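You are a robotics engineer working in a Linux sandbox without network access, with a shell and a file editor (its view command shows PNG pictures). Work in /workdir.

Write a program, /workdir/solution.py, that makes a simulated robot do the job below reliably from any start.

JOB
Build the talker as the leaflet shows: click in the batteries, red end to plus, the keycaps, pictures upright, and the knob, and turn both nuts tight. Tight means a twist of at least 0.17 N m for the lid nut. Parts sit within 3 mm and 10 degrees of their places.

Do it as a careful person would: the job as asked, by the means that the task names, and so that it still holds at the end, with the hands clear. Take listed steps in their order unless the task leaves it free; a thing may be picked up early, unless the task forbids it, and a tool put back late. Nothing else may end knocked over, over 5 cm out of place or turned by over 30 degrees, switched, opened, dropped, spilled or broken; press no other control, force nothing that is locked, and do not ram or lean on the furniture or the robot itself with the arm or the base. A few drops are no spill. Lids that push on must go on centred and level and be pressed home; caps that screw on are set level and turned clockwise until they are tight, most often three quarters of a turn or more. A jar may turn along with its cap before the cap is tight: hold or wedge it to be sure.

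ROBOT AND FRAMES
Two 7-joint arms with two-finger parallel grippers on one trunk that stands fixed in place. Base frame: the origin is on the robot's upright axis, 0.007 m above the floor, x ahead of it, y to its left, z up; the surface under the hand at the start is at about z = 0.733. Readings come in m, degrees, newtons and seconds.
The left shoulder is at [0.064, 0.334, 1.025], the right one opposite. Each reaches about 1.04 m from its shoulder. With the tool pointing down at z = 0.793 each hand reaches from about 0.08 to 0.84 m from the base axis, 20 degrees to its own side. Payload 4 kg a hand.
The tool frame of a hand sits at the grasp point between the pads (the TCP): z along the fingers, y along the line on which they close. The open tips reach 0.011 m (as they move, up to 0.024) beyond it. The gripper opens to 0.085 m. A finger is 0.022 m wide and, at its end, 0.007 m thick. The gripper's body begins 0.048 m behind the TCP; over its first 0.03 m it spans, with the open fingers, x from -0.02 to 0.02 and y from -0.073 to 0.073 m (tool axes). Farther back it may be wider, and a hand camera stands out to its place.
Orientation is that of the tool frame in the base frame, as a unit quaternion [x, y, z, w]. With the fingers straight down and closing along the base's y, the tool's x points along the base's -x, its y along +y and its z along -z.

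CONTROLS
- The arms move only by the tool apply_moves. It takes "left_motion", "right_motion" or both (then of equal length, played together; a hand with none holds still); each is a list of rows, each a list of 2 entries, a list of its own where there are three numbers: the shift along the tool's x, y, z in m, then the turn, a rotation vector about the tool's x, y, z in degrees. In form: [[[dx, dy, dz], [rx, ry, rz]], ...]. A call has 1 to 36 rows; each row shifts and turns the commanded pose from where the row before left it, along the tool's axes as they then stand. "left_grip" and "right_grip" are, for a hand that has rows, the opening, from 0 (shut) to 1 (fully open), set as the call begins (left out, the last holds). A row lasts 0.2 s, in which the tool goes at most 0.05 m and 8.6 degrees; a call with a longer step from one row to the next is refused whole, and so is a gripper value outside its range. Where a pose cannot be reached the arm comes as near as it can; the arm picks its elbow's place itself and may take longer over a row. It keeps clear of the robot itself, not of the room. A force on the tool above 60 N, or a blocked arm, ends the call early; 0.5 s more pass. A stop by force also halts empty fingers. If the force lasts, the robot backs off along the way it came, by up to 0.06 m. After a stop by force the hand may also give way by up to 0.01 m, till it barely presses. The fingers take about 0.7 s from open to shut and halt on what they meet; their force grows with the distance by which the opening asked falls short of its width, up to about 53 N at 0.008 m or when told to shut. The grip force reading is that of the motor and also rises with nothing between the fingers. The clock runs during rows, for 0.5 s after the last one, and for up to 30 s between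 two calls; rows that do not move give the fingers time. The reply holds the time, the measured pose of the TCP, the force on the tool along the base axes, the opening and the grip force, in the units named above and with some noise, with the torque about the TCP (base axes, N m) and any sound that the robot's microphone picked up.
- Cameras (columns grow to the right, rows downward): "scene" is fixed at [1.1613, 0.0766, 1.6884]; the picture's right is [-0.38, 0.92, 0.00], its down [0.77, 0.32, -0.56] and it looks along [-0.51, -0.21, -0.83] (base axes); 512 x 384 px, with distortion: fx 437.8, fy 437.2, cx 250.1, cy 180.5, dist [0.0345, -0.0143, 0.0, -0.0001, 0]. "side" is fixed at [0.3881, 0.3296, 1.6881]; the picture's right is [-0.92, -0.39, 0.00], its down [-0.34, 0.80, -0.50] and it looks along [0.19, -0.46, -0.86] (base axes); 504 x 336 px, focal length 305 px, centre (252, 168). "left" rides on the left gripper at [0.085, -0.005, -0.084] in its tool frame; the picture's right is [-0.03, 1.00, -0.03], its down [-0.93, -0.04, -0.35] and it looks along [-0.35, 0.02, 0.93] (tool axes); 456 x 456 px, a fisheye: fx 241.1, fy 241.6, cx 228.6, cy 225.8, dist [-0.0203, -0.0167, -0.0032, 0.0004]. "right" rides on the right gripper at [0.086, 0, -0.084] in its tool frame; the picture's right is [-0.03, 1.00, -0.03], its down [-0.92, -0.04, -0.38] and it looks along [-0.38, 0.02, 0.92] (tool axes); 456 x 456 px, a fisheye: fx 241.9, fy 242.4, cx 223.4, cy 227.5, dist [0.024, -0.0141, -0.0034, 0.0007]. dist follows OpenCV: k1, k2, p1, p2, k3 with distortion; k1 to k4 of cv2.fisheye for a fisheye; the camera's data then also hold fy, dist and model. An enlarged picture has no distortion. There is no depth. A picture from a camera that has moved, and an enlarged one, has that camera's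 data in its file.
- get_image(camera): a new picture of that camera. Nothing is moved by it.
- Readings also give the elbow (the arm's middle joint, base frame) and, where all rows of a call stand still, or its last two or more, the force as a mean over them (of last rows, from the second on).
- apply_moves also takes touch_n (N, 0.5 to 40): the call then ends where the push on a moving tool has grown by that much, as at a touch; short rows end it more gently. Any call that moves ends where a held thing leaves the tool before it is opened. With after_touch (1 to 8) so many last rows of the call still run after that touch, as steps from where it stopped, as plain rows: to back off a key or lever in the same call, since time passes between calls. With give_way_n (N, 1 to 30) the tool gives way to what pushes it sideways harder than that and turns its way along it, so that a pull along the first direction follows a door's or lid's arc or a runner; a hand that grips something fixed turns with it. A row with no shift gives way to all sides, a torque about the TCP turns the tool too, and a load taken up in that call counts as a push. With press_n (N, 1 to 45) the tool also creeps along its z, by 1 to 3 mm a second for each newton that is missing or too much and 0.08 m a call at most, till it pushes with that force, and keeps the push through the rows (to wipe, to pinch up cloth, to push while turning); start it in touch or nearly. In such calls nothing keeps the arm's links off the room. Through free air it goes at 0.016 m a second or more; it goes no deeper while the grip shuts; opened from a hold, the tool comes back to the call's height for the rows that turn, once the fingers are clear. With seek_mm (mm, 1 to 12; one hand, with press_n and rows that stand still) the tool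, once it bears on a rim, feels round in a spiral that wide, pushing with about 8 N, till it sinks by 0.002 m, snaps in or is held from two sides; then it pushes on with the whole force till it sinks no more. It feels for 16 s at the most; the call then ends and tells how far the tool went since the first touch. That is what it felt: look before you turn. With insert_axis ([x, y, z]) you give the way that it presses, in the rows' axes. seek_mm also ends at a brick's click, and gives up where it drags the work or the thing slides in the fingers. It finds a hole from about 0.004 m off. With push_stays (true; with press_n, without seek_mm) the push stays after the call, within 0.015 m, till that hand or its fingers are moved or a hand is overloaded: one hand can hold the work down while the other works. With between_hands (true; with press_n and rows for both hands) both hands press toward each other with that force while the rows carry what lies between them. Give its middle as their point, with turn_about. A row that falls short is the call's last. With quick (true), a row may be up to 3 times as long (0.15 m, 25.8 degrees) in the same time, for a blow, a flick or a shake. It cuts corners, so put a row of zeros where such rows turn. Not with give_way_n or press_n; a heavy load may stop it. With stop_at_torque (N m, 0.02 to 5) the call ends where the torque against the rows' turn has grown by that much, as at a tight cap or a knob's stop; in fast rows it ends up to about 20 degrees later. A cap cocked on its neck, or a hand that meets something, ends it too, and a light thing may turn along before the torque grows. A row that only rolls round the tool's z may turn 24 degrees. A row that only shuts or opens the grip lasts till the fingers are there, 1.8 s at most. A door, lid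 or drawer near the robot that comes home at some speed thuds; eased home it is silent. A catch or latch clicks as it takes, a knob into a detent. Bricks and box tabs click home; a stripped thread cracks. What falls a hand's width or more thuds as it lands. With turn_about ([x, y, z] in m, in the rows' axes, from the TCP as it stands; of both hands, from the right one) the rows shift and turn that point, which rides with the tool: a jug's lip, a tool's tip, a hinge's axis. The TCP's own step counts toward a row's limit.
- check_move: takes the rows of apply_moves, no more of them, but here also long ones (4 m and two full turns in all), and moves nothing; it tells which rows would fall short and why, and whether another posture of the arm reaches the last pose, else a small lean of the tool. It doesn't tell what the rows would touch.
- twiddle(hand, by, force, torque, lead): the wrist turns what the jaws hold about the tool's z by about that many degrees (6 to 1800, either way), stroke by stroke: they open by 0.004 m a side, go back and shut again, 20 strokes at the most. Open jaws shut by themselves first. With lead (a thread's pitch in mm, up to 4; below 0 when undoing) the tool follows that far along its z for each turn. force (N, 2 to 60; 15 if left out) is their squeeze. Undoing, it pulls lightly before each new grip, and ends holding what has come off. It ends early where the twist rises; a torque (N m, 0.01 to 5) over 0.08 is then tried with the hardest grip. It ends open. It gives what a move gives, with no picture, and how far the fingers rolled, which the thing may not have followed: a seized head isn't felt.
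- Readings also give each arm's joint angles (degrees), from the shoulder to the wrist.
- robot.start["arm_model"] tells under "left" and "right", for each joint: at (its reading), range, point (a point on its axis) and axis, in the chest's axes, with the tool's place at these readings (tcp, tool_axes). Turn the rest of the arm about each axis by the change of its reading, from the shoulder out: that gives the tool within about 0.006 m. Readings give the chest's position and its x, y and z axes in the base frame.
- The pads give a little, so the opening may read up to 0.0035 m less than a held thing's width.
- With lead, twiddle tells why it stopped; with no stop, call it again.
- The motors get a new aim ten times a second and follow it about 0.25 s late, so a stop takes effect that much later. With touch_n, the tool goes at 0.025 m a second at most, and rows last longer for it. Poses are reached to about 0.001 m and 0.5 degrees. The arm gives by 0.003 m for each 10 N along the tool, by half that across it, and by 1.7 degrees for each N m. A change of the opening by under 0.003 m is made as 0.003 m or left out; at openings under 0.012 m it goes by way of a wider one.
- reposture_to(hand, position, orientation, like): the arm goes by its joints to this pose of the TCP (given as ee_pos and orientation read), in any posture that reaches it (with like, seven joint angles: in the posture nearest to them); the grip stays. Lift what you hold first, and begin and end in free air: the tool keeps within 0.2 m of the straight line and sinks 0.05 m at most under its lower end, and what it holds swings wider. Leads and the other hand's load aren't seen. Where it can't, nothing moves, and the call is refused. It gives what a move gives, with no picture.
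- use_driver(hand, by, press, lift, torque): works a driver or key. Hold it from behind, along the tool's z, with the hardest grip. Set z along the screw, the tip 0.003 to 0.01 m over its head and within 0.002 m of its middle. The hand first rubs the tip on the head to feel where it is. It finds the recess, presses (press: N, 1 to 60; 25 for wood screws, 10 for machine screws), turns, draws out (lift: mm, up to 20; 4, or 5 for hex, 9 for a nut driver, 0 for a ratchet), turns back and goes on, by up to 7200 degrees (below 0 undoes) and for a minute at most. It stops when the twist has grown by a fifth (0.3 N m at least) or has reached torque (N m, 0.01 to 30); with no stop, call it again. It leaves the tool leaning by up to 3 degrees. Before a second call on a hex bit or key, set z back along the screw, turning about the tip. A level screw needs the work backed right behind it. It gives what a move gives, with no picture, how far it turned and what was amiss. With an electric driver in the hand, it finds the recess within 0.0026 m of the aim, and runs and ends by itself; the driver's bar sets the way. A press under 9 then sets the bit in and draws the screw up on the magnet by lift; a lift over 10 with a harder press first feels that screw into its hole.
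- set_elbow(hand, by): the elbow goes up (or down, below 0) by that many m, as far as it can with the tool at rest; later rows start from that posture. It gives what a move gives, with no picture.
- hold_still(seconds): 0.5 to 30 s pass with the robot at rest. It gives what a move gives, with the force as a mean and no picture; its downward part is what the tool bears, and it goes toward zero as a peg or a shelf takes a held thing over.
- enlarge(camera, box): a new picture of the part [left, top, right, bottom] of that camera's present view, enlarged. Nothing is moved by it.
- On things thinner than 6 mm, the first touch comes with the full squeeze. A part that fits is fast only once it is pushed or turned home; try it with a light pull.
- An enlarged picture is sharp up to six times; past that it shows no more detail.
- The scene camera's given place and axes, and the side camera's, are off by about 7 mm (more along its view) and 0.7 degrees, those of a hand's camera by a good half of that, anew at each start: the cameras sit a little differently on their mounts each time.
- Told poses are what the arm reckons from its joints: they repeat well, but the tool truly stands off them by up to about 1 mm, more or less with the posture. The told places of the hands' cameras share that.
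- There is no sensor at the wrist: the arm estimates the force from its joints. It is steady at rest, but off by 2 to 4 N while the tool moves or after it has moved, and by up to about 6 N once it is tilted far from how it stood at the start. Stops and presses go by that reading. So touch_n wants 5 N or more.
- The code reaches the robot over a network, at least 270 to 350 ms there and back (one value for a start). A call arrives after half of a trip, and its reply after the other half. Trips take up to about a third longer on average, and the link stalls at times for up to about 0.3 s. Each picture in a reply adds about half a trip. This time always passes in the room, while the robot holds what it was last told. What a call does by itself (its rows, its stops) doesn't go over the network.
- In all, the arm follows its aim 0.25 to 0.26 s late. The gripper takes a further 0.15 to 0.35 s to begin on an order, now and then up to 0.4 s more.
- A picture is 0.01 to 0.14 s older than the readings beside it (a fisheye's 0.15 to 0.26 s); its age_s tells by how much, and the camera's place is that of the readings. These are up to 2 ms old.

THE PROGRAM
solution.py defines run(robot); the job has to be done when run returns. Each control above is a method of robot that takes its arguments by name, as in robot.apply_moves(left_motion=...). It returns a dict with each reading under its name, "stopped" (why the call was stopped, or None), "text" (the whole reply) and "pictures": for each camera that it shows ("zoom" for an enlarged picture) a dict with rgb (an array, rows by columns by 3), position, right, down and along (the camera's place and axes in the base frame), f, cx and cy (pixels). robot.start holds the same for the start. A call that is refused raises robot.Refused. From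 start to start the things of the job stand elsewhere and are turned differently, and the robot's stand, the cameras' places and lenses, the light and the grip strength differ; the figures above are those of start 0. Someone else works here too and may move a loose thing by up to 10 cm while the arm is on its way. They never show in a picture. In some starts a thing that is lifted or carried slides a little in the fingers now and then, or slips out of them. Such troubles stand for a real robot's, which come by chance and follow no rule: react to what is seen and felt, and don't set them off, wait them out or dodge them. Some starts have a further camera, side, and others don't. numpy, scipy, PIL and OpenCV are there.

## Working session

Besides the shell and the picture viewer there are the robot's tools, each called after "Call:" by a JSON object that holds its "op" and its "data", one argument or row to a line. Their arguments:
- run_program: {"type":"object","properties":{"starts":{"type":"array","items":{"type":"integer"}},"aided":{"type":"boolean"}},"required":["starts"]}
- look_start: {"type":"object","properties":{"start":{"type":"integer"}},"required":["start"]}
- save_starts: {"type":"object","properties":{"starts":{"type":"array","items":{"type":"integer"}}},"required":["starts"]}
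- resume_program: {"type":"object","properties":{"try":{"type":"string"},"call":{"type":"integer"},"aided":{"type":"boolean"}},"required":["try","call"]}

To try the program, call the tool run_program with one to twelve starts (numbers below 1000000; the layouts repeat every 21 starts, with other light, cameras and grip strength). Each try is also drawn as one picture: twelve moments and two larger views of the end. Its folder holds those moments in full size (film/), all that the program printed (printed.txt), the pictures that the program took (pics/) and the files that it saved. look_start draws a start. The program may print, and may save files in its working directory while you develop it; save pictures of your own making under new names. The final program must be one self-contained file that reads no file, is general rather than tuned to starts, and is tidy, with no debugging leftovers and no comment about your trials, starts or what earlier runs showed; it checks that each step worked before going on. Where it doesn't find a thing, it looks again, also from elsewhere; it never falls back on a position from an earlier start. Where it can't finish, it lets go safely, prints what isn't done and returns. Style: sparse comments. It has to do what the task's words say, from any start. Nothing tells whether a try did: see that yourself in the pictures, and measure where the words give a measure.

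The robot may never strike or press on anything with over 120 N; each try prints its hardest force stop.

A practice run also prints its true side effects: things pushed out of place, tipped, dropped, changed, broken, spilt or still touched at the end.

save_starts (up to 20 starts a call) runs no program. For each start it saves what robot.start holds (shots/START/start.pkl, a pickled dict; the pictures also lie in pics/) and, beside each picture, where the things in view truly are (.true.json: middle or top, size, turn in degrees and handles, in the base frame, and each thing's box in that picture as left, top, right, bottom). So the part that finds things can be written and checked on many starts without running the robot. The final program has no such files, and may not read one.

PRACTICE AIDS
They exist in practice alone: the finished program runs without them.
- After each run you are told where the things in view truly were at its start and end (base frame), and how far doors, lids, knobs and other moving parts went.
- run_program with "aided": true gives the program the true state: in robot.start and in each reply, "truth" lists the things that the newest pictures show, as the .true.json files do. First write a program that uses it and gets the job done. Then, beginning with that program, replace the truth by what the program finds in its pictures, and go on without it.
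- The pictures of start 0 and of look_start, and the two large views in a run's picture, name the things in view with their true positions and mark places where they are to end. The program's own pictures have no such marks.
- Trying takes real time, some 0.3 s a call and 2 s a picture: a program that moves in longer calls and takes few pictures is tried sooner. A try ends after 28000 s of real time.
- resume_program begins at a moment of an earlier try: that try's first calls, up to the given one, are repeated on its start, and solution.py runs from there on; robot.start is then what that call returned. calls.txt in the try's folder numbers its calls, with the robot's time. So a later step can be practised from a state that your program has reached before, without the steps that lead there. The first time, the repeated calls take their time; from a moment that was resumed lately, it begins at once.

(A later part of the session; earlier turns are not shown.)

```bash
cd /workdir; cat src/30_vision* src/40_arm*
```

```text
# ---------------------------------------------------------------- fitting shapes to pictures

FOUND, CONFIRMED = 0.6, 0.45  # shares of a shape's edges that have to fit
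SEATED = (5, 5, 0.02, 0.02, 0.02, 10)
LYING = (5, 5, 1.0, 0.02, 0.02, 10)
LOOSE = (5, 5, 3.0, 3, 3, 10)
ASKEW = (5, 5, 10.0, 10, 10, 10)


class View:
    """An enlarged picture with its camera; screens are (pose, boxes) that hide things in it."""

    def __init__(self, picture, mount_error, screens=()):
        self.told = camera_pose(picture)
        self.pose = self.told @ mount_error
        self.focal = picture['f']
        self.centre = np.array([picture['cx'], picture['cy']]) - 0.5
        self.rgb = np.asarray(picture['rgb'], np.uint8)
        self.size = np.array(self.rgb.shape[1::-1])
        self.screens = list(screens)
        self.image = cv2.GaussianBlur(16 * np.sqrt(self.rgb + np.float32(10)), (0, 0), 0.9)
        self.blurred = functools.cache(lambda ratio: cv2.GaussianBlur(self.image, (0, 0), ratio / 2))
        self.grain = np.median(norm(np.diff(self.image[::4], axis=1), axis=2))

    @property
    def eye(self):
        return self.pose[:3, 3]

    def project(self, points):
        local = (points - self.eye) @ self.pose[:3, :3]
        return local[..., :2] / np.maximum(local[..., 2:], 1) * self.focal + self.centre

    def pixel_size(self, point):
        return abs((point - self.eye) @ self.pose[:3, 2]) / self.focal

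    def shows(self, points):
        spots = self.project(points)
        clear = ((spots > 3) & (spots < self.size - 4)).all(1)
        for pose, boxes in self.screens:
            clear &= ~hidden(moved(inv(pose), points), moved(inv(pose), self.eye), boxes)
        return clear

    def flatten(self, points, image):
        """Samples the image at a grid of points; also tells which of them are in clear view."""
        clear = np.zeros(self.rgb.shape[:2], np.uint8)
        clear[2:-2, 2:-2] = 1
        for pose, boxes in self.screens:
            for box in boxes:
                hull = cv2.convexHull(self.project(moved(pose, corners(box))).astype(np.int32))
                cv2.fillConvexPoly(clear, hull, 0)
        spots = self.project(points).astype(np.float32)
        return (cv2.remap(image, spots, None, cv2.INTER_LINEAR, borderMode=cv2.BORDER_REPLICATE),
                cv2.remap(clear, spots, None, cv2.INTER_NEAREST) > 0)

    def edge_field(self, plane, half, step):
        """Edge directions on a plane: two channels without their sense, two from dark to bright."""
        ticks = np.arange(-half, half + 1) * step
        x, y = np.meshgrid(ticks, ticks)
        ratio = step / self.pixel_size(plane[:3, 3])
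        image = self.blurred(round(ratio)) if ratio > 1.5 else self.image
        patch, clear = self.flatten(moved(plane, np.dstack([x, y, 0 * x])), image)
        gy, gx = np.gradient(patch, axis=(0, 1))
        power = (gx * gx + gy * gy).sum(2)
        floor = max(9 * np.median(power), 2.0 * min(ratio, 3)) + 0.15 * cv2.dilate(power, np.ones((5, 5)))
        lx, ly = gx.sum(2), gy.sum(2)
        length = np.sqrt(lx * lx + ly * ly + 3 * floor)
        field = np.array([(gx * gx - gy * gy).sum(2) / (power + floor),
                          2 * (gx * gy).sum(2) / (power + floor), lx / length, ly / length])
        return (field * clear).astype(np.float32)

    def search(self, shape, guess, reach, turns, step, coarse=True, count=1):
        """Slides and turns the shape in its own plane; gives the best scores with their poses."""
        plane = guess @ flat(z=shape.face)
        half, slide = int(1.25 * shape.radius / step) + 2, int(np.ceil(reach / step))
        field = self.edge_field(plane, half + slide, step)
        eye = moved(inv(plane), self.eye)
        best, best_turn = np.zeros((2, 2 * slide + 1, 2 * slide + 1), np.float32)
        for turn in turns:
            pose = guess @ flat(yaw=turn)
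            edges = shape.seen_from(moved(inv(pose), self.eye), coarse)
            if len(edges) < 12:
                continue
            points = moved(inv(plane) @ pose, [edges[:, :3], edges[:, :3] + 0.1 * edges[:, 3:6]])
            points = eye[:2] + (points[..., :2] - eye[:2]) * eye[2] / (eye[2] - points[..., 2:])
            tx, ty = unit(points[1] - points[0]).T
            shade = edges[:, 6]
            weights = np.c_[(ty * ty - tx * tx) * (shade == 0), -2 * tx * ty * (shade == 0),
                            -ty * shade, tx * shade]
            cells = np.clip(np.rint(points[0] / step).astype(int) + half, 0, 2 * half)
            stamp = np.zeros((4, 2 * half + 1, 2 * half + 1), np.float32)
            np.add.at(stamp, (slice(None), cells[:, 1], cells[:, 0]), weights.T / len(edges))
            scores = sum(cv2.matchTemplate(*pair, cv2.TM_CCORR) for pair in zip(field, stamp))
            best_turn[scores > best] = turn
            best = np.maximum(best, scores)
        found = []
        for _ in range(count):
            _, score, _, cell = cv2.minMaxLoc(best)
            turn = float(best_turn[cell[::-1]])
            found.append((score, guess @ flat(*(np.array(cell) - slide) * step, 0, turn)))
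            cv2.circle(best, cell, half // 2, 0, -1)
        return found

    def match(self, shape, pose, reach):
        """Pairs the shape's visible edge samples with the nearest edges in the picture."""
        edges = shape.seen_from(moved(inv(pose), self.eye))
        edges = edges[self.shows(moved(pose, edges[:, :3]))]
        if len(edges) < 12:
            return np.zeros((0, 7)), np.zeros((0, 2)), np.zeros((0, 2)), edges
        spots = self.project(moved(pose, edges[:, :3]))
        along = unit(self.project(moved(pose, edges[:, :3] + 0.1 * edges[:, 3:6])) - spots)
        across = np.c_[along[:, 1], -along[:, 0]]
        ticks = np.arange(-reach - 1, reach + 1.1, 0.5)
        probes = spots[:, None] + ticks[:, None] * across[:, None]
        lanes = [sampled(self.image, probes + side * along[:, None]) for side in (-1.5, 0, 1.5)]
        profile, askew = sum(lanes) / 3, norm(lanes[2] - lanes[0], axis=2)[:, 2:-2]
        slope = profile[:, 2:] - profile[:, :-2]
        strength = norm(slope, axis=2) * (slope.sum(2) * edges[:, 6:] >= 0)
        before, here, after = strength[:, :-2], strength[:, 1:-1], strength[:, 2:]
        least = max(1.5, 2.5 * self.grain)
        merit = np.minimum(here, 5 * least) * np.exp(-1.4 * (ticks[2:-2] / reach) ** 2)
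        merit *= (here >= before) & (here > after) & (here > least) & (askew < 1.2 * here)
        found = merit.max(1) > 0
        pick = np.arange(len(edges)), merit.argmax(1)
        bend = before[pick] - 2 * here[pick] + after[pick] - 1e-6
        offset = ticks[2:-2][pick[1]] + 0.25 * (before[pick] - after[pick]) / bend
        targets = spots + across * offset[:, None]
        return edges[found], targets[found], across[found], edges

    def has_colours(self, shape, pose):
        if shape is not CELL:
            return True
        points = [[(x, y, 6) for y in (-4, 0, 4)] for x in (17, 3, -17)] + [[(17, -13, 0), (17, 13, 0), (32, 0, 0)]]
        end, middle, tail, beside = sampled(self.image, self.project(moved(pose, points))) @ (1, -1, 0)
        return end.max() > max(middle.max(), tail.max(), np.median(beside)) + 20

    def locate(self, shape, guess, reach, swing, slack=LYING):
        """Finds the shape within reach and swing of a guess; gives the fit's share and the pose."""
        pixel = self.pixel_size(guess[:3, 3])
        step = max(shape.radius / (80 if shape.big else 32), pixel)
        swing = min(swing, shape.period / 2)
        pose = guess
        for coarse in (True, False):
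            angle = np.degrees(1.8 * step / shape.radius)
            turns = np.linspace(-swing, swing, 2 * int(np.ceil(swing / angle)) + 1)
            pose = self.search(shape, pose, reach, turns, step, coarse)[0][1]
            reach, step = 3 * step, max(step / 3, pixel)
            swing = swing if shape.round else min(swing, angle)
        return best_of(refine([self], shape, start, slack) for start in (pose, guess))

    def hunt(self, shape, height):
        """Looks all over the picture for a shape that lies at that height."""
        leads = []
        for x, y in itertools.product((-80, 110, 300, 490), (-480, -290, -95, 95, 290, 480)):
            middle = flat(self.eye[0] + x, self.eye[1] + y, height)
            leads += self.search(shape, middle, 98, shape.turns, shape.stride, count=1 if shape.big else 2)
        leads.sort(key=lambda lead: -lead[0])
        fit = best_of(self.locate(shape, pose, 4 * shape.stride, 10) for _, pose in leads[:6])
        return fit if shape.big else best_of(self.locate(shape, fit[1] @ flat(yaw=turn), 12, 10)
                                             for turn in (0, 90, 180, 270))

    def sweep(self, shape, guess, depth, slack=LOOSE):
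        """Fits of a shape whose place on the line of sight is known only to within that depth."""
        ray = self.eye - shape.middle(guess)
        return [self.locate(shape, frame(ray * z / ray[2]) @ guess, shape.radius / 16, 3, slack)
                for z in np.arange(-depth, depth + 1, 4 if shape.big else 1.6)]

    def rummage(self, shape, guess, taken):
        """Likely poses of a shape that may have fallen onto other things, but not at the points taken."""
        slope, turns = (6, np.arange(-28, 29, 4)) if shape.big else (18, shape.turns)
        tilts = [turned(a * slope, b * slope) for a in range(-2, 3) for b in range(-2, 3) if abs(a) + abs(b) < 3]
        leads = [lead for spot in itertools.product((-70, 0, 70), (-70, 0, 70), (2, 26)) for tilt in tilts
                 for lead in self.search(shape, guess @ frame(spot) @ tilt, 36, turns, shape.stride)]

        def best_free(fits, count, alike):
            spots, chosen = [*self.project(taken)] * alike, []
            for _, pose in sorted(fits, key=lambda fit: -fit[0]):
                spot, near = self.project(shape.middle(pose)), 4 / self.pixel_size(pose[:3, 3])
                if (len(chosen) < count and sum(norm(spot - other) < near for other in spots) < alike
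                        and self.shows(moved(pose, shape.tops)).mean() > 0.7):
                    spots.append(spot)
                    chosen.append(pose)
            return chosen

        return best_free([self.locate(shape, pose, 2 * shape.stride, 8, ASKEW)
                          for pose in best_free(leads, 40, 8)], 6, 2)

    def cross_check(self, others, shape, lead, heights):
        """Moves a lead along the line of sight to where the other views see it too, and fits it to all."""
        middle = shape.middle(lead)
        ray = self.eye - middle

        def support(pose):
            matches = [view.match(shape, pose, 2.5) for view in others]
            return sum(len(found) / (len(visible) + 20) for found, _, _, visible in matches)

        pose = max((frame(ray * (z - middle[2]) / ray[2]) @ lead for z in heights), key=support)
        for _ in range(3):
            share, pose = refine([self, *others], shape, pose, ASKEW)
        return share, pose


def refine(views, shape, guess, slack):
    """Gives the share of the visible edges that fit, and the fitted pose."""
    pivot = flat(z=shape.face)
    change = np.zeros(6)

    def pose_of(six):
        return guess @ pivot @ nudge(six) @ inv(pivot)

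    def misfit(six):
        pose = pose_of(six)
        return np.concatenate([((view.project(moved(pose, edges[:, :3])) - targets) * across).sum(1)
                               for view, (edges, targets, across, _) in zip(views, matches)])

    for reach in (4, 2.5, 2):
        matches = [view.match(shape, pose_of(change), reach) for view in views]
        found, _, _, visible = map(np.vstack, zip(*matches))
        if len(found) < 30 * len(views):
            return 0.0, guess
        change = robust_fit(misfit, change, slack, reach / 3)
    fitting = np.exp(-0.5 * misfit(change) ** 2)
    share, telling = fitting.sum() / len(visible), np.count_nonzero(visible[:, 6])
    if telling and not shape.big:
        share = min(share, fitting[found[:, 6] != 0].sum() / telling + 0.15)
    return share * views[0].has_colours(shape, pose_of(change)), pose_of(change)


def fits_of_fallen(views, shape, guess, taken):
    """Fits to all views of a shape that lies near the guess, or higher, and may lean."""
    fits, heights = [], shape.middle(guess)[2] + np.arange(0, 56, 3)
    for view in views[:2]:
        for lead in view.rummage(shape, guess, taken):
            starts = [lead, shape.laid_flat(lead), shape.laid_flat(lead) @ flat(yaw=180)]
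            fits += [view.cross_check([other for other in views if other is not view], shape, start, heights)
                     for start in starts[:2 if shape.round or shape.big else 3]]
    return [fit for fit in fits if (norm((taken - shape.middle(fit[1])) * (1, 1, 0.6), axis=1) > 9).all()]


def best_of(fits):
    return max(fits, key=lambda fit: fit[0])


def sampled(image, spots):
    return cv2.remap(np.asarray(image, np.float32), spots.astype(np.float32), None, cv2.INTER_CUBIC,
                     borderMode=cv2.BORDER_REPLICATE).clip(0)


def camera_pose(picture):
    axes = np.array([picture['right'], picture['down'], picture['along']]).T
    return frame(np.array(picture['position']) * 1000, Rotation.from_matrix(axes).as_matrix())


def robust_fit(misfit, start, slack, scale):
    """Gauss-Newton steps that discount outliers; slack is each unknown's expected size."""
    values, prior = np.array(start, float), 1 / np.square(np.array(slack, float))
    for _ in range(4):
        error = misfit(values)
        slopes = np.array([(misfit(values + 1e-3 * axis) - error) * 1e3
                           for axis in np.eye(len(values))])
        weighted = slopes / (1 + (error / scale) ** 2) ** 2
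        values -= np.linalg.solve(weighted @ slopes.T + np.diag(prior),
                                  weighted @ error + prior * values)
    return values


def fit_mount(sightings, shape):
    """From fits of one still shape in several views: the camera's mount error and the pose."""
    matches = [(view, *view.match(shape, pose, 2)[:3]) for view, pose in sightings]
    first = sightings[0][1]
    guess = flat(*first[:3, 3], yaw_of(first))

    def misfit(values):
        errors = []
        for (view, edges, targets, across), sag in zip(matches, values[12:].reshape(-1, 3)):
            view.pose = frame(sag) @ view.told @ nudge(values[:6])
            spots = view.project(moved(guess @ nudge(values[6:12]), edges[:, :3]))
            errors.append(((spots - targets) * across).sum(1))
        return np.concatenate(errors)

    slack = [4, 4, 9, 0.5, 0.5, 0.5, 20, 20, 20, 0.05, 0.05, 5] + [0.25] * 3 * len(matches)
    values = np.zeros(len(slack))
    for scale in (100, 3, 0.7):
        values = robust_fit(misfit, values, slack, scale)
    return nudge(values[:6]), guess @ nudge(values[6:12]), abs(values[12:]).max()
# ---------------------------------------------------------------- the arms

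UPPER_ARM, FOREARM, HAND = 420.8, 314.4, 309.5
OPEN = 85.0
STILL = [[0, 0, 0], [0, 0, 0]]


def tool(place, spin, tilt=0.0):
    """Fingers down and camera toward spin, then the fingers tilted toward the camera's side."""
    return flat(*place, spin) @ FLIP @ turned(y=tilt)


def spin_and_lean(pose):
    lean = unit(np.cross(pose[:3, 2], UP)) * (180 - tilt_of(pose))
    spin = yaw_of(turned(*-lean) @ pose)
    return spin, moved(flat(yaw=-spin), lean)


def tip_depth(width):
    return np.sqrt(57.5 ** 2 - (width / 2 - 5.5) ** 2) - 33


def finger_boxes(width):
    half, tip = width / 2, tip_depth(width)
    boxes = [block(0, 0, 40, width + 62, -80, tip - 52)]
    for side in (-1, 1):
        boxes += [block(0, side * (half + 3.5), 22, 7, tip - 7, tip),
                  block(0, side * (half + 7), 22, 14, tip - 39, tip - 7),
                  block(0, side * (half + 16), 30, 32, tip - 52, tip - 37)]
    return boxes


def hand_boxes(width):
    return [*finger_boxes(width), block(0, 0, 76, 90, -135, -78), block(72, 0, 86, 70, -140, -62),
            block(-50, 0, 30, 60, -135, -85), block(32, 0, 166, 100, -330, -135)]


def wrist_of(poses):
    return poses[..., :3, 3] - HAND * poses[..., :3, 2]


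def rows_of(poses):
    changes = np.array([six_of(inv(a) @ b) for a, b in zip(poses, poses[1:])])
    return (changes.reshape(-1, 2, 3) / [[1000], [1]]).tolist()


def fisheye_spots(picture, camera, points):
    local = moved(inv(camera), points)
    off = np.hypot(local[..., 0], local[..., 1]) + 1e-9
    angle = np.arctan2(off, local[..., 2])
    bent = angle * np.polyval([*picture['dist'][::-1], 1], angle ** 2)
    return (local[..., :2] * (bent / off)[..., None] * (picture['f'], picture['fy'])
            + (picture['cx'], picture['cy']))


class Arm:
    def __init__(self, robot, side):
        self.robot, self.side = robot, side
        self.sign = 1 if side == 'right' else -1
        self.shoulder = 1000 * np.array(robot.start['chest position']) + (60, -330 * self.sign, 0)
        self.read(robot.start)
        self.aim = self.pose
        self.lens = robot.get_image(camera=side)['pictures'][side]
        self.mount = inv(self.pose) @ camera_pose(self.lens)
        self.mount_error = np.eye(4)
        self.parked = tool((340, -270 * self.sign, 960), 0)
        self.load = self.held = None
        self.clicked, self.snags = False, []

    def read(self, reply):
        def reading(name):
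            return np.array(reply[f'{self.side}_{name}'])

        self.pose = frame(1000 * reading('ee_pos'), Rotation.from_quat(reading('orientation')).as_matrix())
        self.width, self.joints = 1000 * float(reading('width')), reading('joint angles')
        self.squeeze = float(reading('finger_force'))
        return reply

    def heading(self, point):
        return bearing(point[:2] - self.shoulder[:2])

    def drawn_in(self, pose, distance):
        return flat(*distance * unit(self.shoulder[:2] - wrist_of(pose)[:2])) @ pose

    def posture(self, poses):
        """The joint angles in radians, as the right arm counts them, with the elbow straight up."""
        x, y, z = (wrist_of(poses) - self.shoulder).T
        cosine = (x * x + y * y + z * z - UPPER_ARM ** 2 - FOREARM ** 2) / (2 * UPPER_ARM * FOREARM)
        swing, elbow = np.arctan2(y, x), np.arccos(np.clip(cosine, -1, 1))
        lift = (np.arctan2(np.hypot(x, y), z)
                - np.arctan2(FOREARM * np.sin(elbow), UPPER_ARM + FOREARM * np.cos(elbow)))
        hand = Rotation.from_euler('zy', -np.array([swing, lift + elbow]).T).as_matrix() @ poses[..., :3, :3]
        return np.array([swing, lift, 0 * x, elbow, -np.arctan2(hand[..., 1, 2], hand[..., 0, 2]),
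                         np.arccos(hand[..., 2, 2]), np.arctan2(hand[..., 2, 1], hand[..., 2, 0])])

    def strain(self, poses, airspace, other):
        """How ill tool poses suit the arm: infinite out of reach; high where a joint leaves the airspace,
        near the other arm, where it was held up before, and where the wrist is about to flip over."""
        swing, lift, _, elbow, twist, bend, roll = self.posture(poses)
        wrist = wrist_of(poses)
        span = norm(wrist - self.shoulder, axis=-1)
        swing = swing - FOREARM * np.sin(elbow) * np.sin(roll / 3) / span
        joint = self.shoulder[:2] + (UPPER_ARM * np.sin(lift) * np.array([np.cos(swing), np.sin(swing)])).T
        outside = -np.minimum(airspace.depth(joint), airspace.depth(wrist))
        slack = np.degrees(np.arccos(poses[..., 2, 2].clip(-1)) - lift - elbow)
        twist, bend, roll = np.degrees(np.abs([twist, bend, roll]))
        gaps = norm(np.array([poses[:, :2, 3], wrist[:, :2]]) - other.parked[:2, 3], axis=2)
        excess = np.array([2 * (roll - 130), 3 * (span - 695), 5 * (outside - 30), 8 * (12 - slack),
                           3 * (240 - gaps[0]), 4 * (210 - gaps[1]),
                           *(2 * (70 - norm(wrist - snag, axis=1)) for snag in self.snags)])
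        reached = (330 < span) & (span < 722) & (twist < 75) & (12 < bend) & (bend < 112) & (roll < 160)
        return np.where(reached, roll / 8 + excess.clip(0).sum(0), np.inf)

    def joints_for(self, pose):
        return np.degrees(self.posture(pose)) * np.resize((self.sign, 1), 7)

    def is_twisted(self):
        """Tells whether the wrist has flipped over or the elbow has sunk to one side."""
        sunk = (self.joints[2] + self.joints[6] / 3) * np.sin(np.radians(self.joints[1]))
        return abs(self.joints[4] - self.joints_for(self.pose)[4]) > 90 or abs(sunk) > 30

    def reposture(self, pose):
        self.read(self.robot.reposture_to(
            hand=self.side, position=list(pose[:3, 3] / 1000), like=list(self.joints_for(pose)),
            orientation=list(Rotation.from_matrix(pose[:3, :3]).as_quat())))
        self.aim = self.pose

    def steps(self, start, end, speed):
        """Poses on the way: the wrist swings about the shoulder and rolls without passing its stop."""
        def values(pose):
            spin, lean = spin_and_lean(pose)
            way = (wrist_of(pose) - self.shoulder)[:2]
            return [bearing(way), norm(way), bearing(way) + wrap(spin - bearing(way)), pose[2, 3], *lean]

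        def pose_of(heading, radius, spin, height, *lean):
            wrist = self.shoulder + radius * flat(yaw=heading)[:3, 0]
            pose = flat(*wrist, spin) @ turned(*lean) @ FLIP @ flat(z=HAND)
            return raised(pose, height - pose[2, 3])

        way = abs(np.subtract(values(end), values(start)))
        for count in itertools.count(int(max(5 * norm(end[:3, 3] - start[:3, 3]) / speed, way[2] / 8.4)) + 2):
            poses = [pose_of(*step) for step in np.linspace(values(start), values(end), count)]
            if (norm(rows_of(poses), axis=2) < (0.049, 8.5)).all():
                return poses[1:]

    def play(self, rows, width=None, **options):
        options[f'{self.side}_motion'] = rows
        if width is not None:
            options[f'{self.side}_grip'] = float(np.clip(width / OPEN, 0, 1))
        reply = self.read(self.robot.apply_moves(**options))
        self.clicked |= any(word in str(reply.get('heard')) for word in ('snap', 'click'))
        lag = six_of(inv(self.aim) @ self.pose)
        lost = reply['stopped'] or 'press_n' in options or norm(lag[:3]) > 3 or norm(lag[3:]) > 2
        self.aim = self.pose if lost else self.aim @ nudge(0.25 * lag)
        if self.load:
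            part = self.load.part
            part.pose = self.pose @ self.held
            if self.width < 5 or 'left the tool' in str(reply['stopped']):
                raise Trouble(f'the {part.name} slipped out of the fingers')
        return reply

    def move(self, *targets, speed=240, rest=1, **options):
        poses = [self.aim]
        for target in targets:
            poses += self.steps(poses[-1], target, speed)
        poses += [poses[-1]] * rest
        for first in range(0, len(poses) - 1, 36):
            part = poses[first:first + 37]
            self.aim = part[-1]
            reply = self.play(rows_of(part), **options)
            if reply['stopped']:
                break
        return reply

    def go(self, *targets, **options):
        """A move through free air, which has to arrive."""
        stopped = self.move(*targets, **options)['stopped']
        if stopped or norm(self.pose[:3, 3] - targets[-1][:3, 3]) > 15:
            self.snags.append(wrist_of(targets[-1]))
            raise Trouble(f'the {self.side} hand did not arrive: {stopped}')

    def lower(self, *targets):
        """Goes down gently; tells how far above the last target the hand came to rest."""
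        self.move(*targets, touch_n=8, rest=0)
        return self.pose[2, 3] - targets[-1][2, 3]

    def press(self, force):
        """The arm yields outward as it pushes down, so the push is aimed a little inward."""
        way = -60 * UP - 15 * flat(yaw=self.heading(self.pose[:3, 3]))[:3, 0]
        self.move(frame(way) @ self.aim, touch_n=force, rest=0)

    def bear_down(self, **options):
        self.play([STILL] * 6, press_n=10, insert_axis=list(-self.pose[2, :3]), **options)

    def grip(self, width):
        return self.play([STILL], width)

    def twiddle(self, angle):
        """One stroke on a nut, which ends with open fingers; tells whether it was stopped."""
        reply = self.read(self.robot.twiddle(hand=self.side, by=angle, lead=1.0, torque=0.06))
        self.aim = self.pose
        return bool(reply['stopped'])

    def rise(self, height=45):
        self.move(raised(self.aim, height), speed=120)

    def let_go(self, gap):
        self.load = None
        self.grip(self.width + 2 * gap)
        self.rise()

    def screens(self):
        return [(self.pose, finger_boxes(self.width))]

    def look(self, point, radius):
        """An enlarged picture of a ball in space."""
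        camera = self.pose @ self.mount @ self.mount_error
        ray = unit(point - camera[:3, 3])
        side = unit(np.cross(ray, camera[:3, 1]))
        rim = point + radius * np.array([side, -side, np.cross(ray, side), np.cross(side, ray)])
        spots = fisheye_spots(self.lens, camera, rim)
        size = self.lens['rgb'].shape[0]
        half = int(np.clip(np.ptp(spots, axis=0).max() / 2, size / 12, size / 3))
        left, top = np.clip(spots.mean(0), half + 20, size - half - 20).astype(int) - half
        picture = self.enlarge((left, top, left + 2 * half, top + 2 * half))
        return View(picture, self.mount_error, self.screens())

    def find(self, part, guess, slack, depth=0):
        view = self.look(part.shape.middle(guess), part.shape.radius + 16)
        if self.load and self.load.part is not part:
            view.screens.append((self.pose @ self.held, grown(self.load.part.shape.solids, 1)))
        share, pose = view.locate(part.shape, guess, 10, 10, slack)
        if depth:
            share, pose = max([(share, pose), *view.sweep(part.shape, pose, depth, slack)],
                              key=lambda fit: fit[0] - norm((fit[1] - guess)[:3, 3] * (0.04, 0.04, 0.02)))
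        if share < CONFIRMED:
            raise Trouble(f'the {part.name} is not where it was expected')
        return pose

    def find_load(self):
        self.held = inv(self.pose) @ self.find(self.load.part, self.pose @ self.held, LOOSE, depth=8)

    def enlarge(self, box):
        box = np.clip(box, 0, self.lens['rgb'].shape[0]).astype(int).tolist()
        return self.robot.enlarge(camera=self.side, box=box)['pictures']['zoom']

    def scan(self):
        """One wide, sharp picture, pasted together from enlarged ones at one exposure."""
        tile, focal, centre = 380, 760.0, np.array([760.0, 400 - 960 * self.mount[0, 2]])
        whole = self.robot.get_image(camera=self.side)['pictures'][self.side]
        rgb = np.zeros((3 * tile, 4 * tile, 3), np.uint8)
        for top, left in itertools.product(range(0, 3 * tile, tile), range(0, 4 * tile, tile)):
            rows, columns = np.mgrid[top:top + tile, left:left + tile]
            slopes = (np.dstack([columns, rows]) + 0.5 - centre) / focal
            spots = fisheye_spots(whole, np.eye(4), np.dstack([slopes, np.ones_like(rows)]))
            part = self.enlarge([*spots.min((0, 1)) - 2, *spots.max((0, 1)) + 3])
            sharp = sampled(part['rgb'], slopes * part['f'] + (part['cx'], part['cy']) - 0.5)
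            gain = np.median((sampled(whole['rgb'], spots - 0.5) + 1) / (sharp + 1), (0, 1))
            rgb[rows, columns] = np.clip(sharp * gain, 0, 255)
        return View(dict(whole, rgb=rgb, f=focal, cx=centre[0], cy=centre[1]),
                    self.mount_error, self.screens())

    def viewpoint(self, point, distance, spin, tilt):
        """The tool pose whose camera looks at the point from that distance."""
        pose = tool((0, 0, 0), spin, tilt)
        return frame(point - moved(pose @ self.mount, (0, 0, distance))) @ pose
```

```bash
cd /workdir; cat src/50_parts* src/60_bench* src/70_plan*
```

```text
# ---------------------------------------------------------------- the parts and how to hold them

TILTS = (0, 8, -8, 15, -15, 22, -22, 29, -29, 36, 43, 50)
ENDS, SIDES, AROUND = range(0, 360, 180), range(0, 360, 90), range(0, 360, 30)
SEAT_GAP, PICK_GAP = 2.5, 6.0
STROKE = 50  # the fingers can turn a nut this far without meeting a keycap
BOARD_SEAT, LID_SEAT = flat(0, BOARD_Y, 11.7), flat(z=12.4)

Grasp = namedtuple('Grasp', 'pose width spin tilt')


def grasps(tip, width, spins, spots=((0, 0),)):
    """Tool poses in the part's frame, with the fingers' lowest corners at the height tip."""
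    found = []
    for spot, spin, tilt in itertools.product(spots, spins, TILTS):
        heel = 11 * np.sin(np.radians(tilt))
        pose = flat(*spot, tip, spin) @ tool((heel, 0, abs(heel)), 0, tilt) @ flat(z=-tip_depth(width))
        found.append(Grasp(pose, width, spin, tilt))
    return found


def toppled_forms(shape):
    """The other ways in which a part can come to lie after a fall, each with its grasps."""
    if shape is NUT:
        holes = [circle(0, 0, 6.6, z, 20) for z in (0, 12)]
        return {Toppled(90, 6, holes, barrels=[(23.2, 0.2, 11.8)]): grasps(3, 24, ENDS)}
    if shape is KNOB:
        body = dict(pivot=8, barrels=[(25.1, 0.2, 16.5)])
        return {Toppled(180, edges=[circle(0, 0, 7, 0, 24, 1)], **body, goal=95, doubt=-0.14): grasps(3, 25.5, AROUND),
                Toppled(90, edges=[circle(0, 0, 7, 0, 36)], **body): grasps(3, 25.5, ENDS)}
    if shape is SPEAKER:
        body = dict(pivot=16, edges=[circle(0, 0, 33.85, 21, 48)], barrels=[(21.8, 0.5, 9), (37.6, 12, 20.5)])
        return {Toppled(180, **body, goal=90): grasps(12.5, 22, AROUND),
                Toppled(94, **body, doubt=0): grasps(10, 38, ENDS), Toppled(54, **body): grasps(8, 38, ENDS)}
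    if shape in KEYCAPS.values():
        underside = [oblong(0, 0, 41, 41, 0, 2, corner=2.5), oblong(0, 0, 7.8, 7.8, 0, 1)]
        body = dict(pivot=5, edges=CAP_EDGES[:2] + underside, boxes=CAP_SOLIDS)
        return {Toppled(180, **body, goal=103): grasps(3, 41, SIDES), Toppled(101, **body): grasps(9, 41, ENDS)}
    return {}


class Part:
    """Its seat is a pose in the case; higher than entry above that it touches nothing."""

    def __init__(self, name, shape, grasps=(), seat=None, entry=0, steepest=0, clicks=False):
        self.name, self.shape = name, shape
        self.forms = {shape: grasps, **toppled_forms(shape)}
        self.seat, self.entry, self.steepest, self.clicks = seat, entry, steepest, clicks
        self.pose = self.seatable = None
        self.wound = self.searches = 0

    @property
    def grasps(self):
        return self.forms[self.shape]

    @property
    def toppled(self):
        return isinstance(self.shape, Toppled)

    @property
    def tops(self):
        return moved(self.pose, self.shape.tops)

    def goes_in_with(self, grasp, tops):
        return (abs(grasp.tilt) <= self.steepest and (self.shape is not NUT or grasp.spin % 180 == 0)
                and overlap(self.seat @ grasp.pose, hand_boxes(grasp.width + 2 * SEAT_GAP), tops) < 0)


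def names(parts):
    return ', '.join(part.name for part in parts)


def empty_case():
    return Part('case', CASE, grasps(7.5, 3.7, (0, 180), list(itertools.product((-50, 0, 50), (-88, 88))))
                + grasps(7.5, 3.7, (90, 270), list(itertools.product((-106, 106), (-55, 22)))))


def parts_in_order():
    cell = grasps(-4.6, 14.1, (0, 180)) + grasps(-5.4, 49.7, (90, 270))
    handle = grasps(28.5, 14, (0, 180), [(0, 28)]) + grasps(24, 76, (90, 270), [(0, 28)])
    parts = [
        *(Part('battery', CELL, cell, flat(*slot, 17.45), entry=14, steepest=15, clicks=True) for slot in SLOTS),
        Part('speaker', SPEAKER, grasps(10, 38, AROUND), flat(*RING, 5.9), entry=10, steepest=36),
        Part('board', BOARD, grasps(4, 15.6, SIDES, SWITCHES[1::3]), BOARD_SEAT, entry=11, steepest=29),
        *(Part(f'{name} keycap', KEYCAPS[name], grasps(3.5, 36, SIDES), BOARD_SEAT @ flat(*switch, 12.3),
               entry=9, steepest=15, clicks=True) for name, switch in zip(KEYS, SWITCHES)),
        Part('lid', LID, handle, LID_SEAT, entry=24, steepest=43),
        *(Part('nut', NUT, grasps(3, 24, AROUND), flat(*stud, 34, STROKE / 2), entry=10) for stud in STUDS),
        Part('knob', KNOB, grasps(4.5, 25.5, AROUND), flat(*SHAFT, 33), entry=13, steepest=22, clicks=True)]
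    tops = CASE.tops
    for part in parts:
        part.seatable = np.array([part.goes_in_with(grasp, tops) for grasp in part.grasps])
        tops = np.vstack([tops, moved(part.seat, part.shape.tops)])
    return parts
# ---------------------------------------------------------------- what lies where

STATIONS = [((510, -300, 1170), (510, 210, 1170)), ((460, -470, 1120), (440, 60, 1120)),
            ((620, -170, 1090), (620, 260, 1090))]


def arch(values):
    """The lowest profile that rises once and falls once, a step ahead of the values."""
    values = ndimage.maximum_filter1d(np.maximum(values, 0.0), 3)
    return np.minimum(np.maximum.accumulate(values), np.maximum.accumulate(values[::-1])[::-1])


class Bench:
    """Keeps track of the things on the table and moves the hands clear of them."""

    def __init__(self, robot):
        self.arms = [Arm(robot, 'right'), Arm(robot, 'left')]
        self.case, self.loose, self.fitted = empty_case(), parts_in_order(), []
        self.height = 740.0
        self.clutter = np.zeros((0, 3))
        self.ground = self.airspace = self.first_yaw = None

    def obstacles(self, *but):
        return np.vstack([self.clutter] + [part.tops for part in (self.case, *self.loose)
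                                           if part.pose is not None and part not in but])

    def travel(self, arm, target, width=None, margin=None):
        for other in self.arms:
            if other is not arm and apart(other.pose, other.parked) > 20:
                self.park(other)
        if arm.is_twisted() and not arm.load:
            self.park(arm)
        arm.go(*self.route(arm, target, width or 0, margin or (12 if arm.load else 30)), width=width)

    def park(self, arm):
        arm.move(*self.route(arm, arm.parked, 0, 40), rest=0)
        if arm.is_twisted() or abs(arm.joints[2]) > 30:
            arm.reposture(arm.parked)

    def route(self, arm, target, width, margin):
        """A way over low things, drawn toward the shoulder where it meets tall ones."""
        tops = self.obstacles(arm.load and arm.load.part)
        bodies = [(np.eye(4), grown(hand_boxes(max(arm.width, width)), 5))]
        if arm.load:
            bodies.append((arm.held, grown(arm.load.part.shape.solids, (8, 8, 0))))

        def lift(pose):
            return max(overlap(pose @ offset, boxes, tops) for offset, boxes in bodies) + margin

        def pull(pose):
            return next((by for by in range(0, 200, 20) if lift(arm.drawn_in(pose, by)) < 80), 0)

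        steps = [arm.pose, *arm.steps(arm.pose, target, 170)]
        pulls = arch([pull(pose) for pose in steps])
        if pulls.any():
            steps = [arm.pose, *map(arm.drawn_in, steps, pulls), target]
        return [*map(raised, steps, arch([min(lift(pose), 80) for pose in steps])), target]

    def calibrate(self):
        """Looks at the case from several sides to learn how the cameras sit and how high the table is."""
        for arm, station in zip(self.arms, STATIONS[0]):
            arm.reposture(tool(station, 0, 22))
        views = [arm.look(np.array([700, 0.5 * arm.pose[1, 3], self.height]), 400) for arm in self.arms]
        for stations in STATIONS:
            share, self.case.pose = best_of(fit for view in views
                                            for fit in view.sweep(CASE, view.hunt(CASE, self.height)[1], 24))
            if share > CONFIRMED:
                break
            views = self.scans(stations)
        else:
            raise Trouble('the case is not to be seen')
        self.height = np.mean([self.calibrate_arm(arm) for arm in self.arms[::-1]])

    def calibrate_arm(self, arm):
        for _ in range(3):
            sightings = []
            for turn, tilt, distance in ((0, 15, 380), (60, 42, 300), (75, 8, 280), (-70, 8, 280)):
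                middle = self.case.pose[:3, 3]
                pose = arm.viewpoint(middle, distance, arm.heading(middle) + arm.sign * turn, tilt)
                while norm(wrist_of(pose) - arm.shoulder) > 690:
                    pose = arm.drawn_in(pose, 10)
                self.travel(arm, pose, OPEN)
                view = arm.look(middle, 165)
                _, pose = view.locate(CASE, self.case.pose, 105, 12)
                share, pose = best_of(view.sweep(CASE, pose, 4 if sightings else 24))
                if share > CONFIRMED:
                    sightings.append((view, pose))
                    self.case.pose = levelled(pose, pose[2, 3])
            if len(sightings) == 4:
                mount_error, pose, discord = fit_mount(sightings, CASE)
                if discord < 2:
                    arm.mount_error, self.case.pose = mount_error, pose
                    return pose[2, 3]
        raise Trouble(f'the {arm.side} camera gives no steady view of the case')

    def scans(self, stations):
        views = []
        for arm, station in zip(self.arms, stations):
            self.travel(arm, tool(station, 0, 22), 0)
            views.append(arm.scan())
        return views

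    def take_stock(self):
        views = self.scans(STATIONS[0])
        missing = self.survey([self.case, *self.loose], views)
        if missing:
            raise Trouble(f'not to be seen: {names(missing)}')
        outline = np.vstack([moved(part.pose, part.shape.footprint) for part in (self.case, *self.loose)])
        self.ground, self.first_yaw = Area(outline), yaw_of(self.case.pose)
        self.airspace = Area(np.vstack([outline, *(arm.shoulder for arm in self.arms)]))
        self.map_clutter(views)

    def survey(self, missing, views=None):
        """Looks all over the table for these parts; gives those that are not to be seen."""
        for stations in STATIONS:
            if missing:
                missing, views = self.identify(missing, views or self.scans(stations)), None
        return missing

    def on_table(self, part, pose):
        return levelled(pose, self.height + part.shape.rest)

    def is_perched(self, part):
        return part.pose[2, 3] > self.height + part.shape.rest + 2.5

    def identify(self, wanted, views):
        """Finds parts, first where they lay, then anywhere; gives those that are still missing."""
        def screen(part):
            for view in views:
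                view.screens.append((part.pose, grown([part.shape.bounds], 4)))

        def spotted(part, find):
            fits = []
            for view in views:
                share, pose = find(view)
                if share > FOUND:
                    fits.append((share - apart(pose, view.pose) / 1500, pose))
                    if fits[-1][0] > 0.6:
                        break
            if fits:
                part.pose = self.on_table(part, best_of(fits)[1])
                screen(part)
            return bool(fits)

        for part in (self.case, *self.loose):
            if part not in wanted:
                screen(part)
        wanted = [part for part in sorted(wanted, key=lambda part: not part.shape.big) if part.pose is None
                  or not spotted(part, lambda view: view.locate(part.shape, self.on_table(part, part.pose), 8, 8))]
        return [part for part in wanted
                if not spotted(part, lambda view: view.hunt(part.shape, self.height + part.shape.rest))]

    def map_clutter(self, views):
        """Takes sharp edges that belong to no part for other things, and long ones at the back for tall."""
        x, y = np.mgrid[340:1100:2, -850:850:2]
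        places = np.dstack([x, y, np.full(x.shape, self.height)])
        edges, blank = np.zeros((2, *x.shape), bool)
        for view in views:
            patch, clear = view.flatten(places, view.image)
            sharp = norm(cv2.GaussianBlur(patch, (0, 0), 0.7) - cv2.GaussianBlur(patch, (0, 0), 1.6), axis=2) > 5
            edges |= clear & sharp
            blank |= ndimage.binary_erosion(clear & ~sharp, iterations=2)
        for part in (self.case, *self.loose):
            outline = Area(moved(part.pose, part.shape.footprint), 26 if part.shape.big else 10)
            edges[edges] = outline.depth(places[edges]) < 0
        labels, _ = ndimage.label(ndimage.binary_dilation(edges, iterations=2))
        lengths = np.array([0] + [2 * norm(labels[box].shape) for box in ndimage.find_objects(labels)])
        length = lengths[labels] * edges
        behind = np.maximum.accumulate((length > 320) & ~blank & (x > 780)).cumsum(0)
        heights = ndimage.maximum_filter(np.where(behind, 25 + 4.5 * behind, 12 * (length > 45)), 3)
        tops = (places + heights[..., None] * UP)[::3, ::3][heights[::3, ::3] > 0]
        self.clutter = tops[self.ground.depth(tops) > -150]

    def sight(self, arm, part):
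        """Takes a close look at a part on the table."""
        pose = arm.find(part, part.pose, LYING)
        yaw = yaw_of(part.pose if part.shape.round else pose)
        part.pose = flat(*pose[:2, 3], self.height + part.shape.rest, yaw)
# ---------------------------------------------------------------- choosing hands, grasps and places
# Holds are tables of costs, with a row for each arm and a column for each grasp of a part.

EASY, DETOUR, AWKWARD = 90, 150, 200


def kept(part, holds):
    """The cheapest of the holds that each hold can turn into without letting go."""
    if not part.shape.round:
        return holds
    by_spin = holds.reshape(*holds.shape[:-1], -1, len(TILTS))
    return np.tile(by_spin.min(-2), by_spin.shape[-2])


def least(holds):
    return holds.min((-2, -1))


class Planner(Bench):
    def strains(self, hands):
        return np.stack([arm.strain(hands.reshape(-1, 4, 4), self.airspace, other).reshape(hands.shape[:-2])
                         for arm, other in itertools.permutations(self.arms)], -2)

    def efforts(self, part, poses):
        hands = raised(poses[..., None, :, :] @ np.array([grasp.pose for grasp in part.grasps]), 35)
        return self.strains(hands) + [abs(grasp.tilt) + 40 * (grasp.width > 45) for grasp in part.grasps]

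    def tour(self, point, distance, count):
        """Points a camera at a point from one side after another; gives the arm each time."""
        hands = np.array([self.arms[0].viewpoint(point - (short, 0, 0), distance, spin, tilt) for short in (0, 110)
                          for spin in range(0, 360, 20) for tilt in (0, 10, 22, 34, 44)])
        cameras, tops = hands @ self.arms[0].mount, self.obstacles()
        ways = unit(point - cameras[:, :3, 3])
        costs = (self.strains(hands) + 150 * norm(ways - cameras[:, :3, 2], axis=1)
                 + [10 * max(overlap(hand, hand_boxes(OPEN), tops) + 30, 0) for hand in hands])
        for _ in range(count):
            side, index = np.unravel_index(costs.argmin(), costs.shape)
            if costs[side, index] < AWKWARD:
                self.travel(self.arms[side], hands[index], OPEN)
                yield self.arms[side]
                costs += 700 * (0.6 - norm(ways - ways[index], axis=1)).clip(0)
                costs[side] -= 20

    def holds(self, part, pose, *ignored, allowed=True):
        costs = np.where(allowed, self.efforts(part, pose), np.inf)
        tops = self.obstacles(part, *ignored)
        tops = tops[norm(tops[:, :2] - pose[:2, 3], axis=1) < part.shape.radius + 180]
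        for index in np.flatnonzero(costs.min(0) < np.inf):
            grasp = part.grasps[index]
            boxes = hand_boxes(grasp.width + 2 * PICK_GAP) + finger_boxes(grasp.width)
            depth = overlap(pose @ grasp.pose, grown(boxes, (2, 2, 0)), tops)
            if part is self.case:
                depth = max(depth, overlap(grasp.pose, hand_boxes(grasp.width + 2 * PICK_GAP), part.shape.tops))
            if depth > 0:
                costs[:, index] += AWKWARD + 10 * depth
        return costs

    def seat_holds(self, part, case_pose):
        return self.holds(part, case_pose @ part.seat, self.case, allowed=part.seatable)

    def choose(self, part, starts, ends):
        """The arm that is to move the part, and its grasps at the start and at the end."""
        side, first = np.unravel_index((starts + kept(part, ends)).argmin(), starts.shape)
        arm, grasp = self.arms[side], part.grasps[first]
        last = (kept(part, self.only(arm, part, grasp)) + ends)[side].argmin()
        return arm, grasp, part.grasps[last]

    def only(self, arm, part, grasp):
        return np.where(np.outer([other is arm for other in self.arms],
                                 [other is grasp for other in part.grasps]), 0, np.inf)

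    def free_places(self, part, lane):
        shape = part.shape
        crowd = KDTree(self.obstacles(part)[:, :2])
        cover = lattice(*shape.bounds * (1, 1, 0), 20) * (0.8 if shape.round else 1)
        spots = lattice((380, -800, 0), (900, 800, 0), 20)
        spots = spots[self.ground.depth(spots) > shape.size[1] / 2 - 40]
        for turn in [0] if shape.round else range(0, 360, 30):
            pose = flat(0, 0, self.height + shape.rest, yaw_of(self.case.pose) + turn)
            points = spots[:, None] + moved(pose, cover)
            room = crowd.query(points[..., :2], distance_upper_bound=40)[0].min(1)
            if lane:
                room = np.minimum(room, 8 - lane.depth(points).max(1))
            free = (room > (15 if shape.big else 26)) & (self.ground.depth(points).min(1) > -40)
            yield from (frame(spot) @ pose for spot in spots[free])

    def stopover(self, part, picks, case_pose, lane=None):
        """Where to set a part down so that it is then easy to take to its seat, and the holds there."""
        picks, seats = kept(part, picks), kept(part, self.seat_holds(part, case_pose))

        def cost(holds, places):
            way = sum(norm(places[..., :2, 3] - end[:2, 3], axis=-1) for end in (part.pose, case_pose))
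            onward = np.minimum(least(holds + seats), 2 * (AWKWARD + least(holds)))
            return least(picks + holds) + onward + way / 10

        places = np.array(list(self.free_places(part, lane)))
        hopes = [hope for first in range(0, len(places), 400) for batch in [places[first:first + 400]]
                 for hope in cost(self.efforts(part, batch), batch)]
        best, lowest = None, np.inf
        for index in np.argsort(hopes)[:80]:
            if hopes[index] + 20 < lowest:
                holds = self.holds(part, places[index])
                if cost(holds, places[index]) < lowest:
                    best, lowest = (places[index], holds), cost(holds, places[index])
        if best is None:
            raise Trouble(f'there is no room to set the {part.name} down')
        return best

    def righting(self, part, goal):
        """The arm, the grasp and the tool pose over a bare spot that tip a toppled part back to that angle."""
        spots = np.unique([place[:3, 3] + 55 * UP for place in self.free_places(part, None)], axis=0).reshape(-1, 3)
        tops = self.obstacles(part)
        room = np.minimum(KDTree(tops[:, :2]).query(spots[:, :2])[0], self.ground.depth(spots) + 20)
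        crowding = norm(spots - part.pose[:3, 3], axis=1) / 10 - 3 * room.clip(max=80)
        crowding += self.strains(np.array([tool(spot, 0) for spot in spots]).reshape(-1, 4, 4)).min(0)
        leans = [tool((0, 0, 0), spin, tilt) for spin in range(0, 360, 30) for tilt in (-40, -30, 40, 50, 60)]
        hands = np.array([frame(spot) @ leans @ flat(z=-20) for spot in spots]).reshape(-1, 4, 4)
        axes = np.array([(inv(grasp.pose) @ part.shape.turn)[:3, 2] for grasp in part.grasps])
        tilts = np.degrees(np.arccos((axes @ hands[:, 2, :3].T).clip(-1, 1)))
        costs = self.holds(part, part.pose)[..., None] + 8 * abs(tilts - goal)
        totals = costs.min(1) + self.strains(hands) + crowding.repeat(len(leans))
        for choice in np.argsort(totals, axis=None)[:np.count_nonzero(totals < np.inf)]:
            side, index = np.unravel_index(choice, totals.shape)
            if overlap(hands[index], hand_boxes(OPEN), tops) < -50:
                return self.arms[side], part.grasps[costs[side, :, index].argmin()], hands[index]
        raise Trouble(f'there is no way to stand the {part.name} up')

    def lanes(self):
        """Places that the case can slide to, each with its lane and the parts that lie in that."""
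        start = self.case.pose
        for x, y, turn in itertools.product(range(-220, 61, 20), range(-210, 211, 30), range(-24, 25, 12)):
            place = flat(start[0, 3] + x, start[1, 3] + y, self.height, self.first_yaw + turn)
            if self.ground.depth(moved(place, CASE.footprint)).min() > -40:
                lane = Area(np.vstack([moved(start, 0.98 * CASE.footprint), moved(place, 1.1 * CASE.footprint)]))
                if (lane.depth(self.clutter) < 0).all():
                    yield place, lane, [part for part in self.loose if lane.depth(part.tops).max() > 0]

    def best_lane(self, part):
        """The slide that brings the part's seat within reach and leaves the least work for later."""
        lanes = list(self.lanes())
        places = np.array([place for place, _, _ in lanes]).reshape(-1, 4, 4)
        costs = np.array([norm(six_of(inv(self.case.pose) @ place) * (1, 1, 0, 0, 0, 4)) / 150
                          + sum(5 if other.shape.big else 1.5 for other in blockers)
                          for place, _, blockers in lanes])
        for other in self.loose:
            picks = self.holds(other, other.pose)
            seats = np.where(other.seatable, self.efforts(other, places @ other.seat), np.inf)
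            indirect = least(kept(other, picks) + seats) >= least(picks) + least(seats) + DETOUR
            costs += np.where(least(seats) < EASY, indirect + least(seats) / 400, np.inf if other is part else 1.7)
        grips = self.holds(self.case, self.case.pose)
        for index in np.argsort(costs)[:np.count_nonzero(costs < np.inf)]:
            place, _, blockers = lanes[index]
            if least(grips + self.holds(self.case, place, *blockers)) < least(grips) + DETOUR:
                return lanes[index]
        raise Trouble(f'the place of the {part.name} cannot be brought within reach')
```

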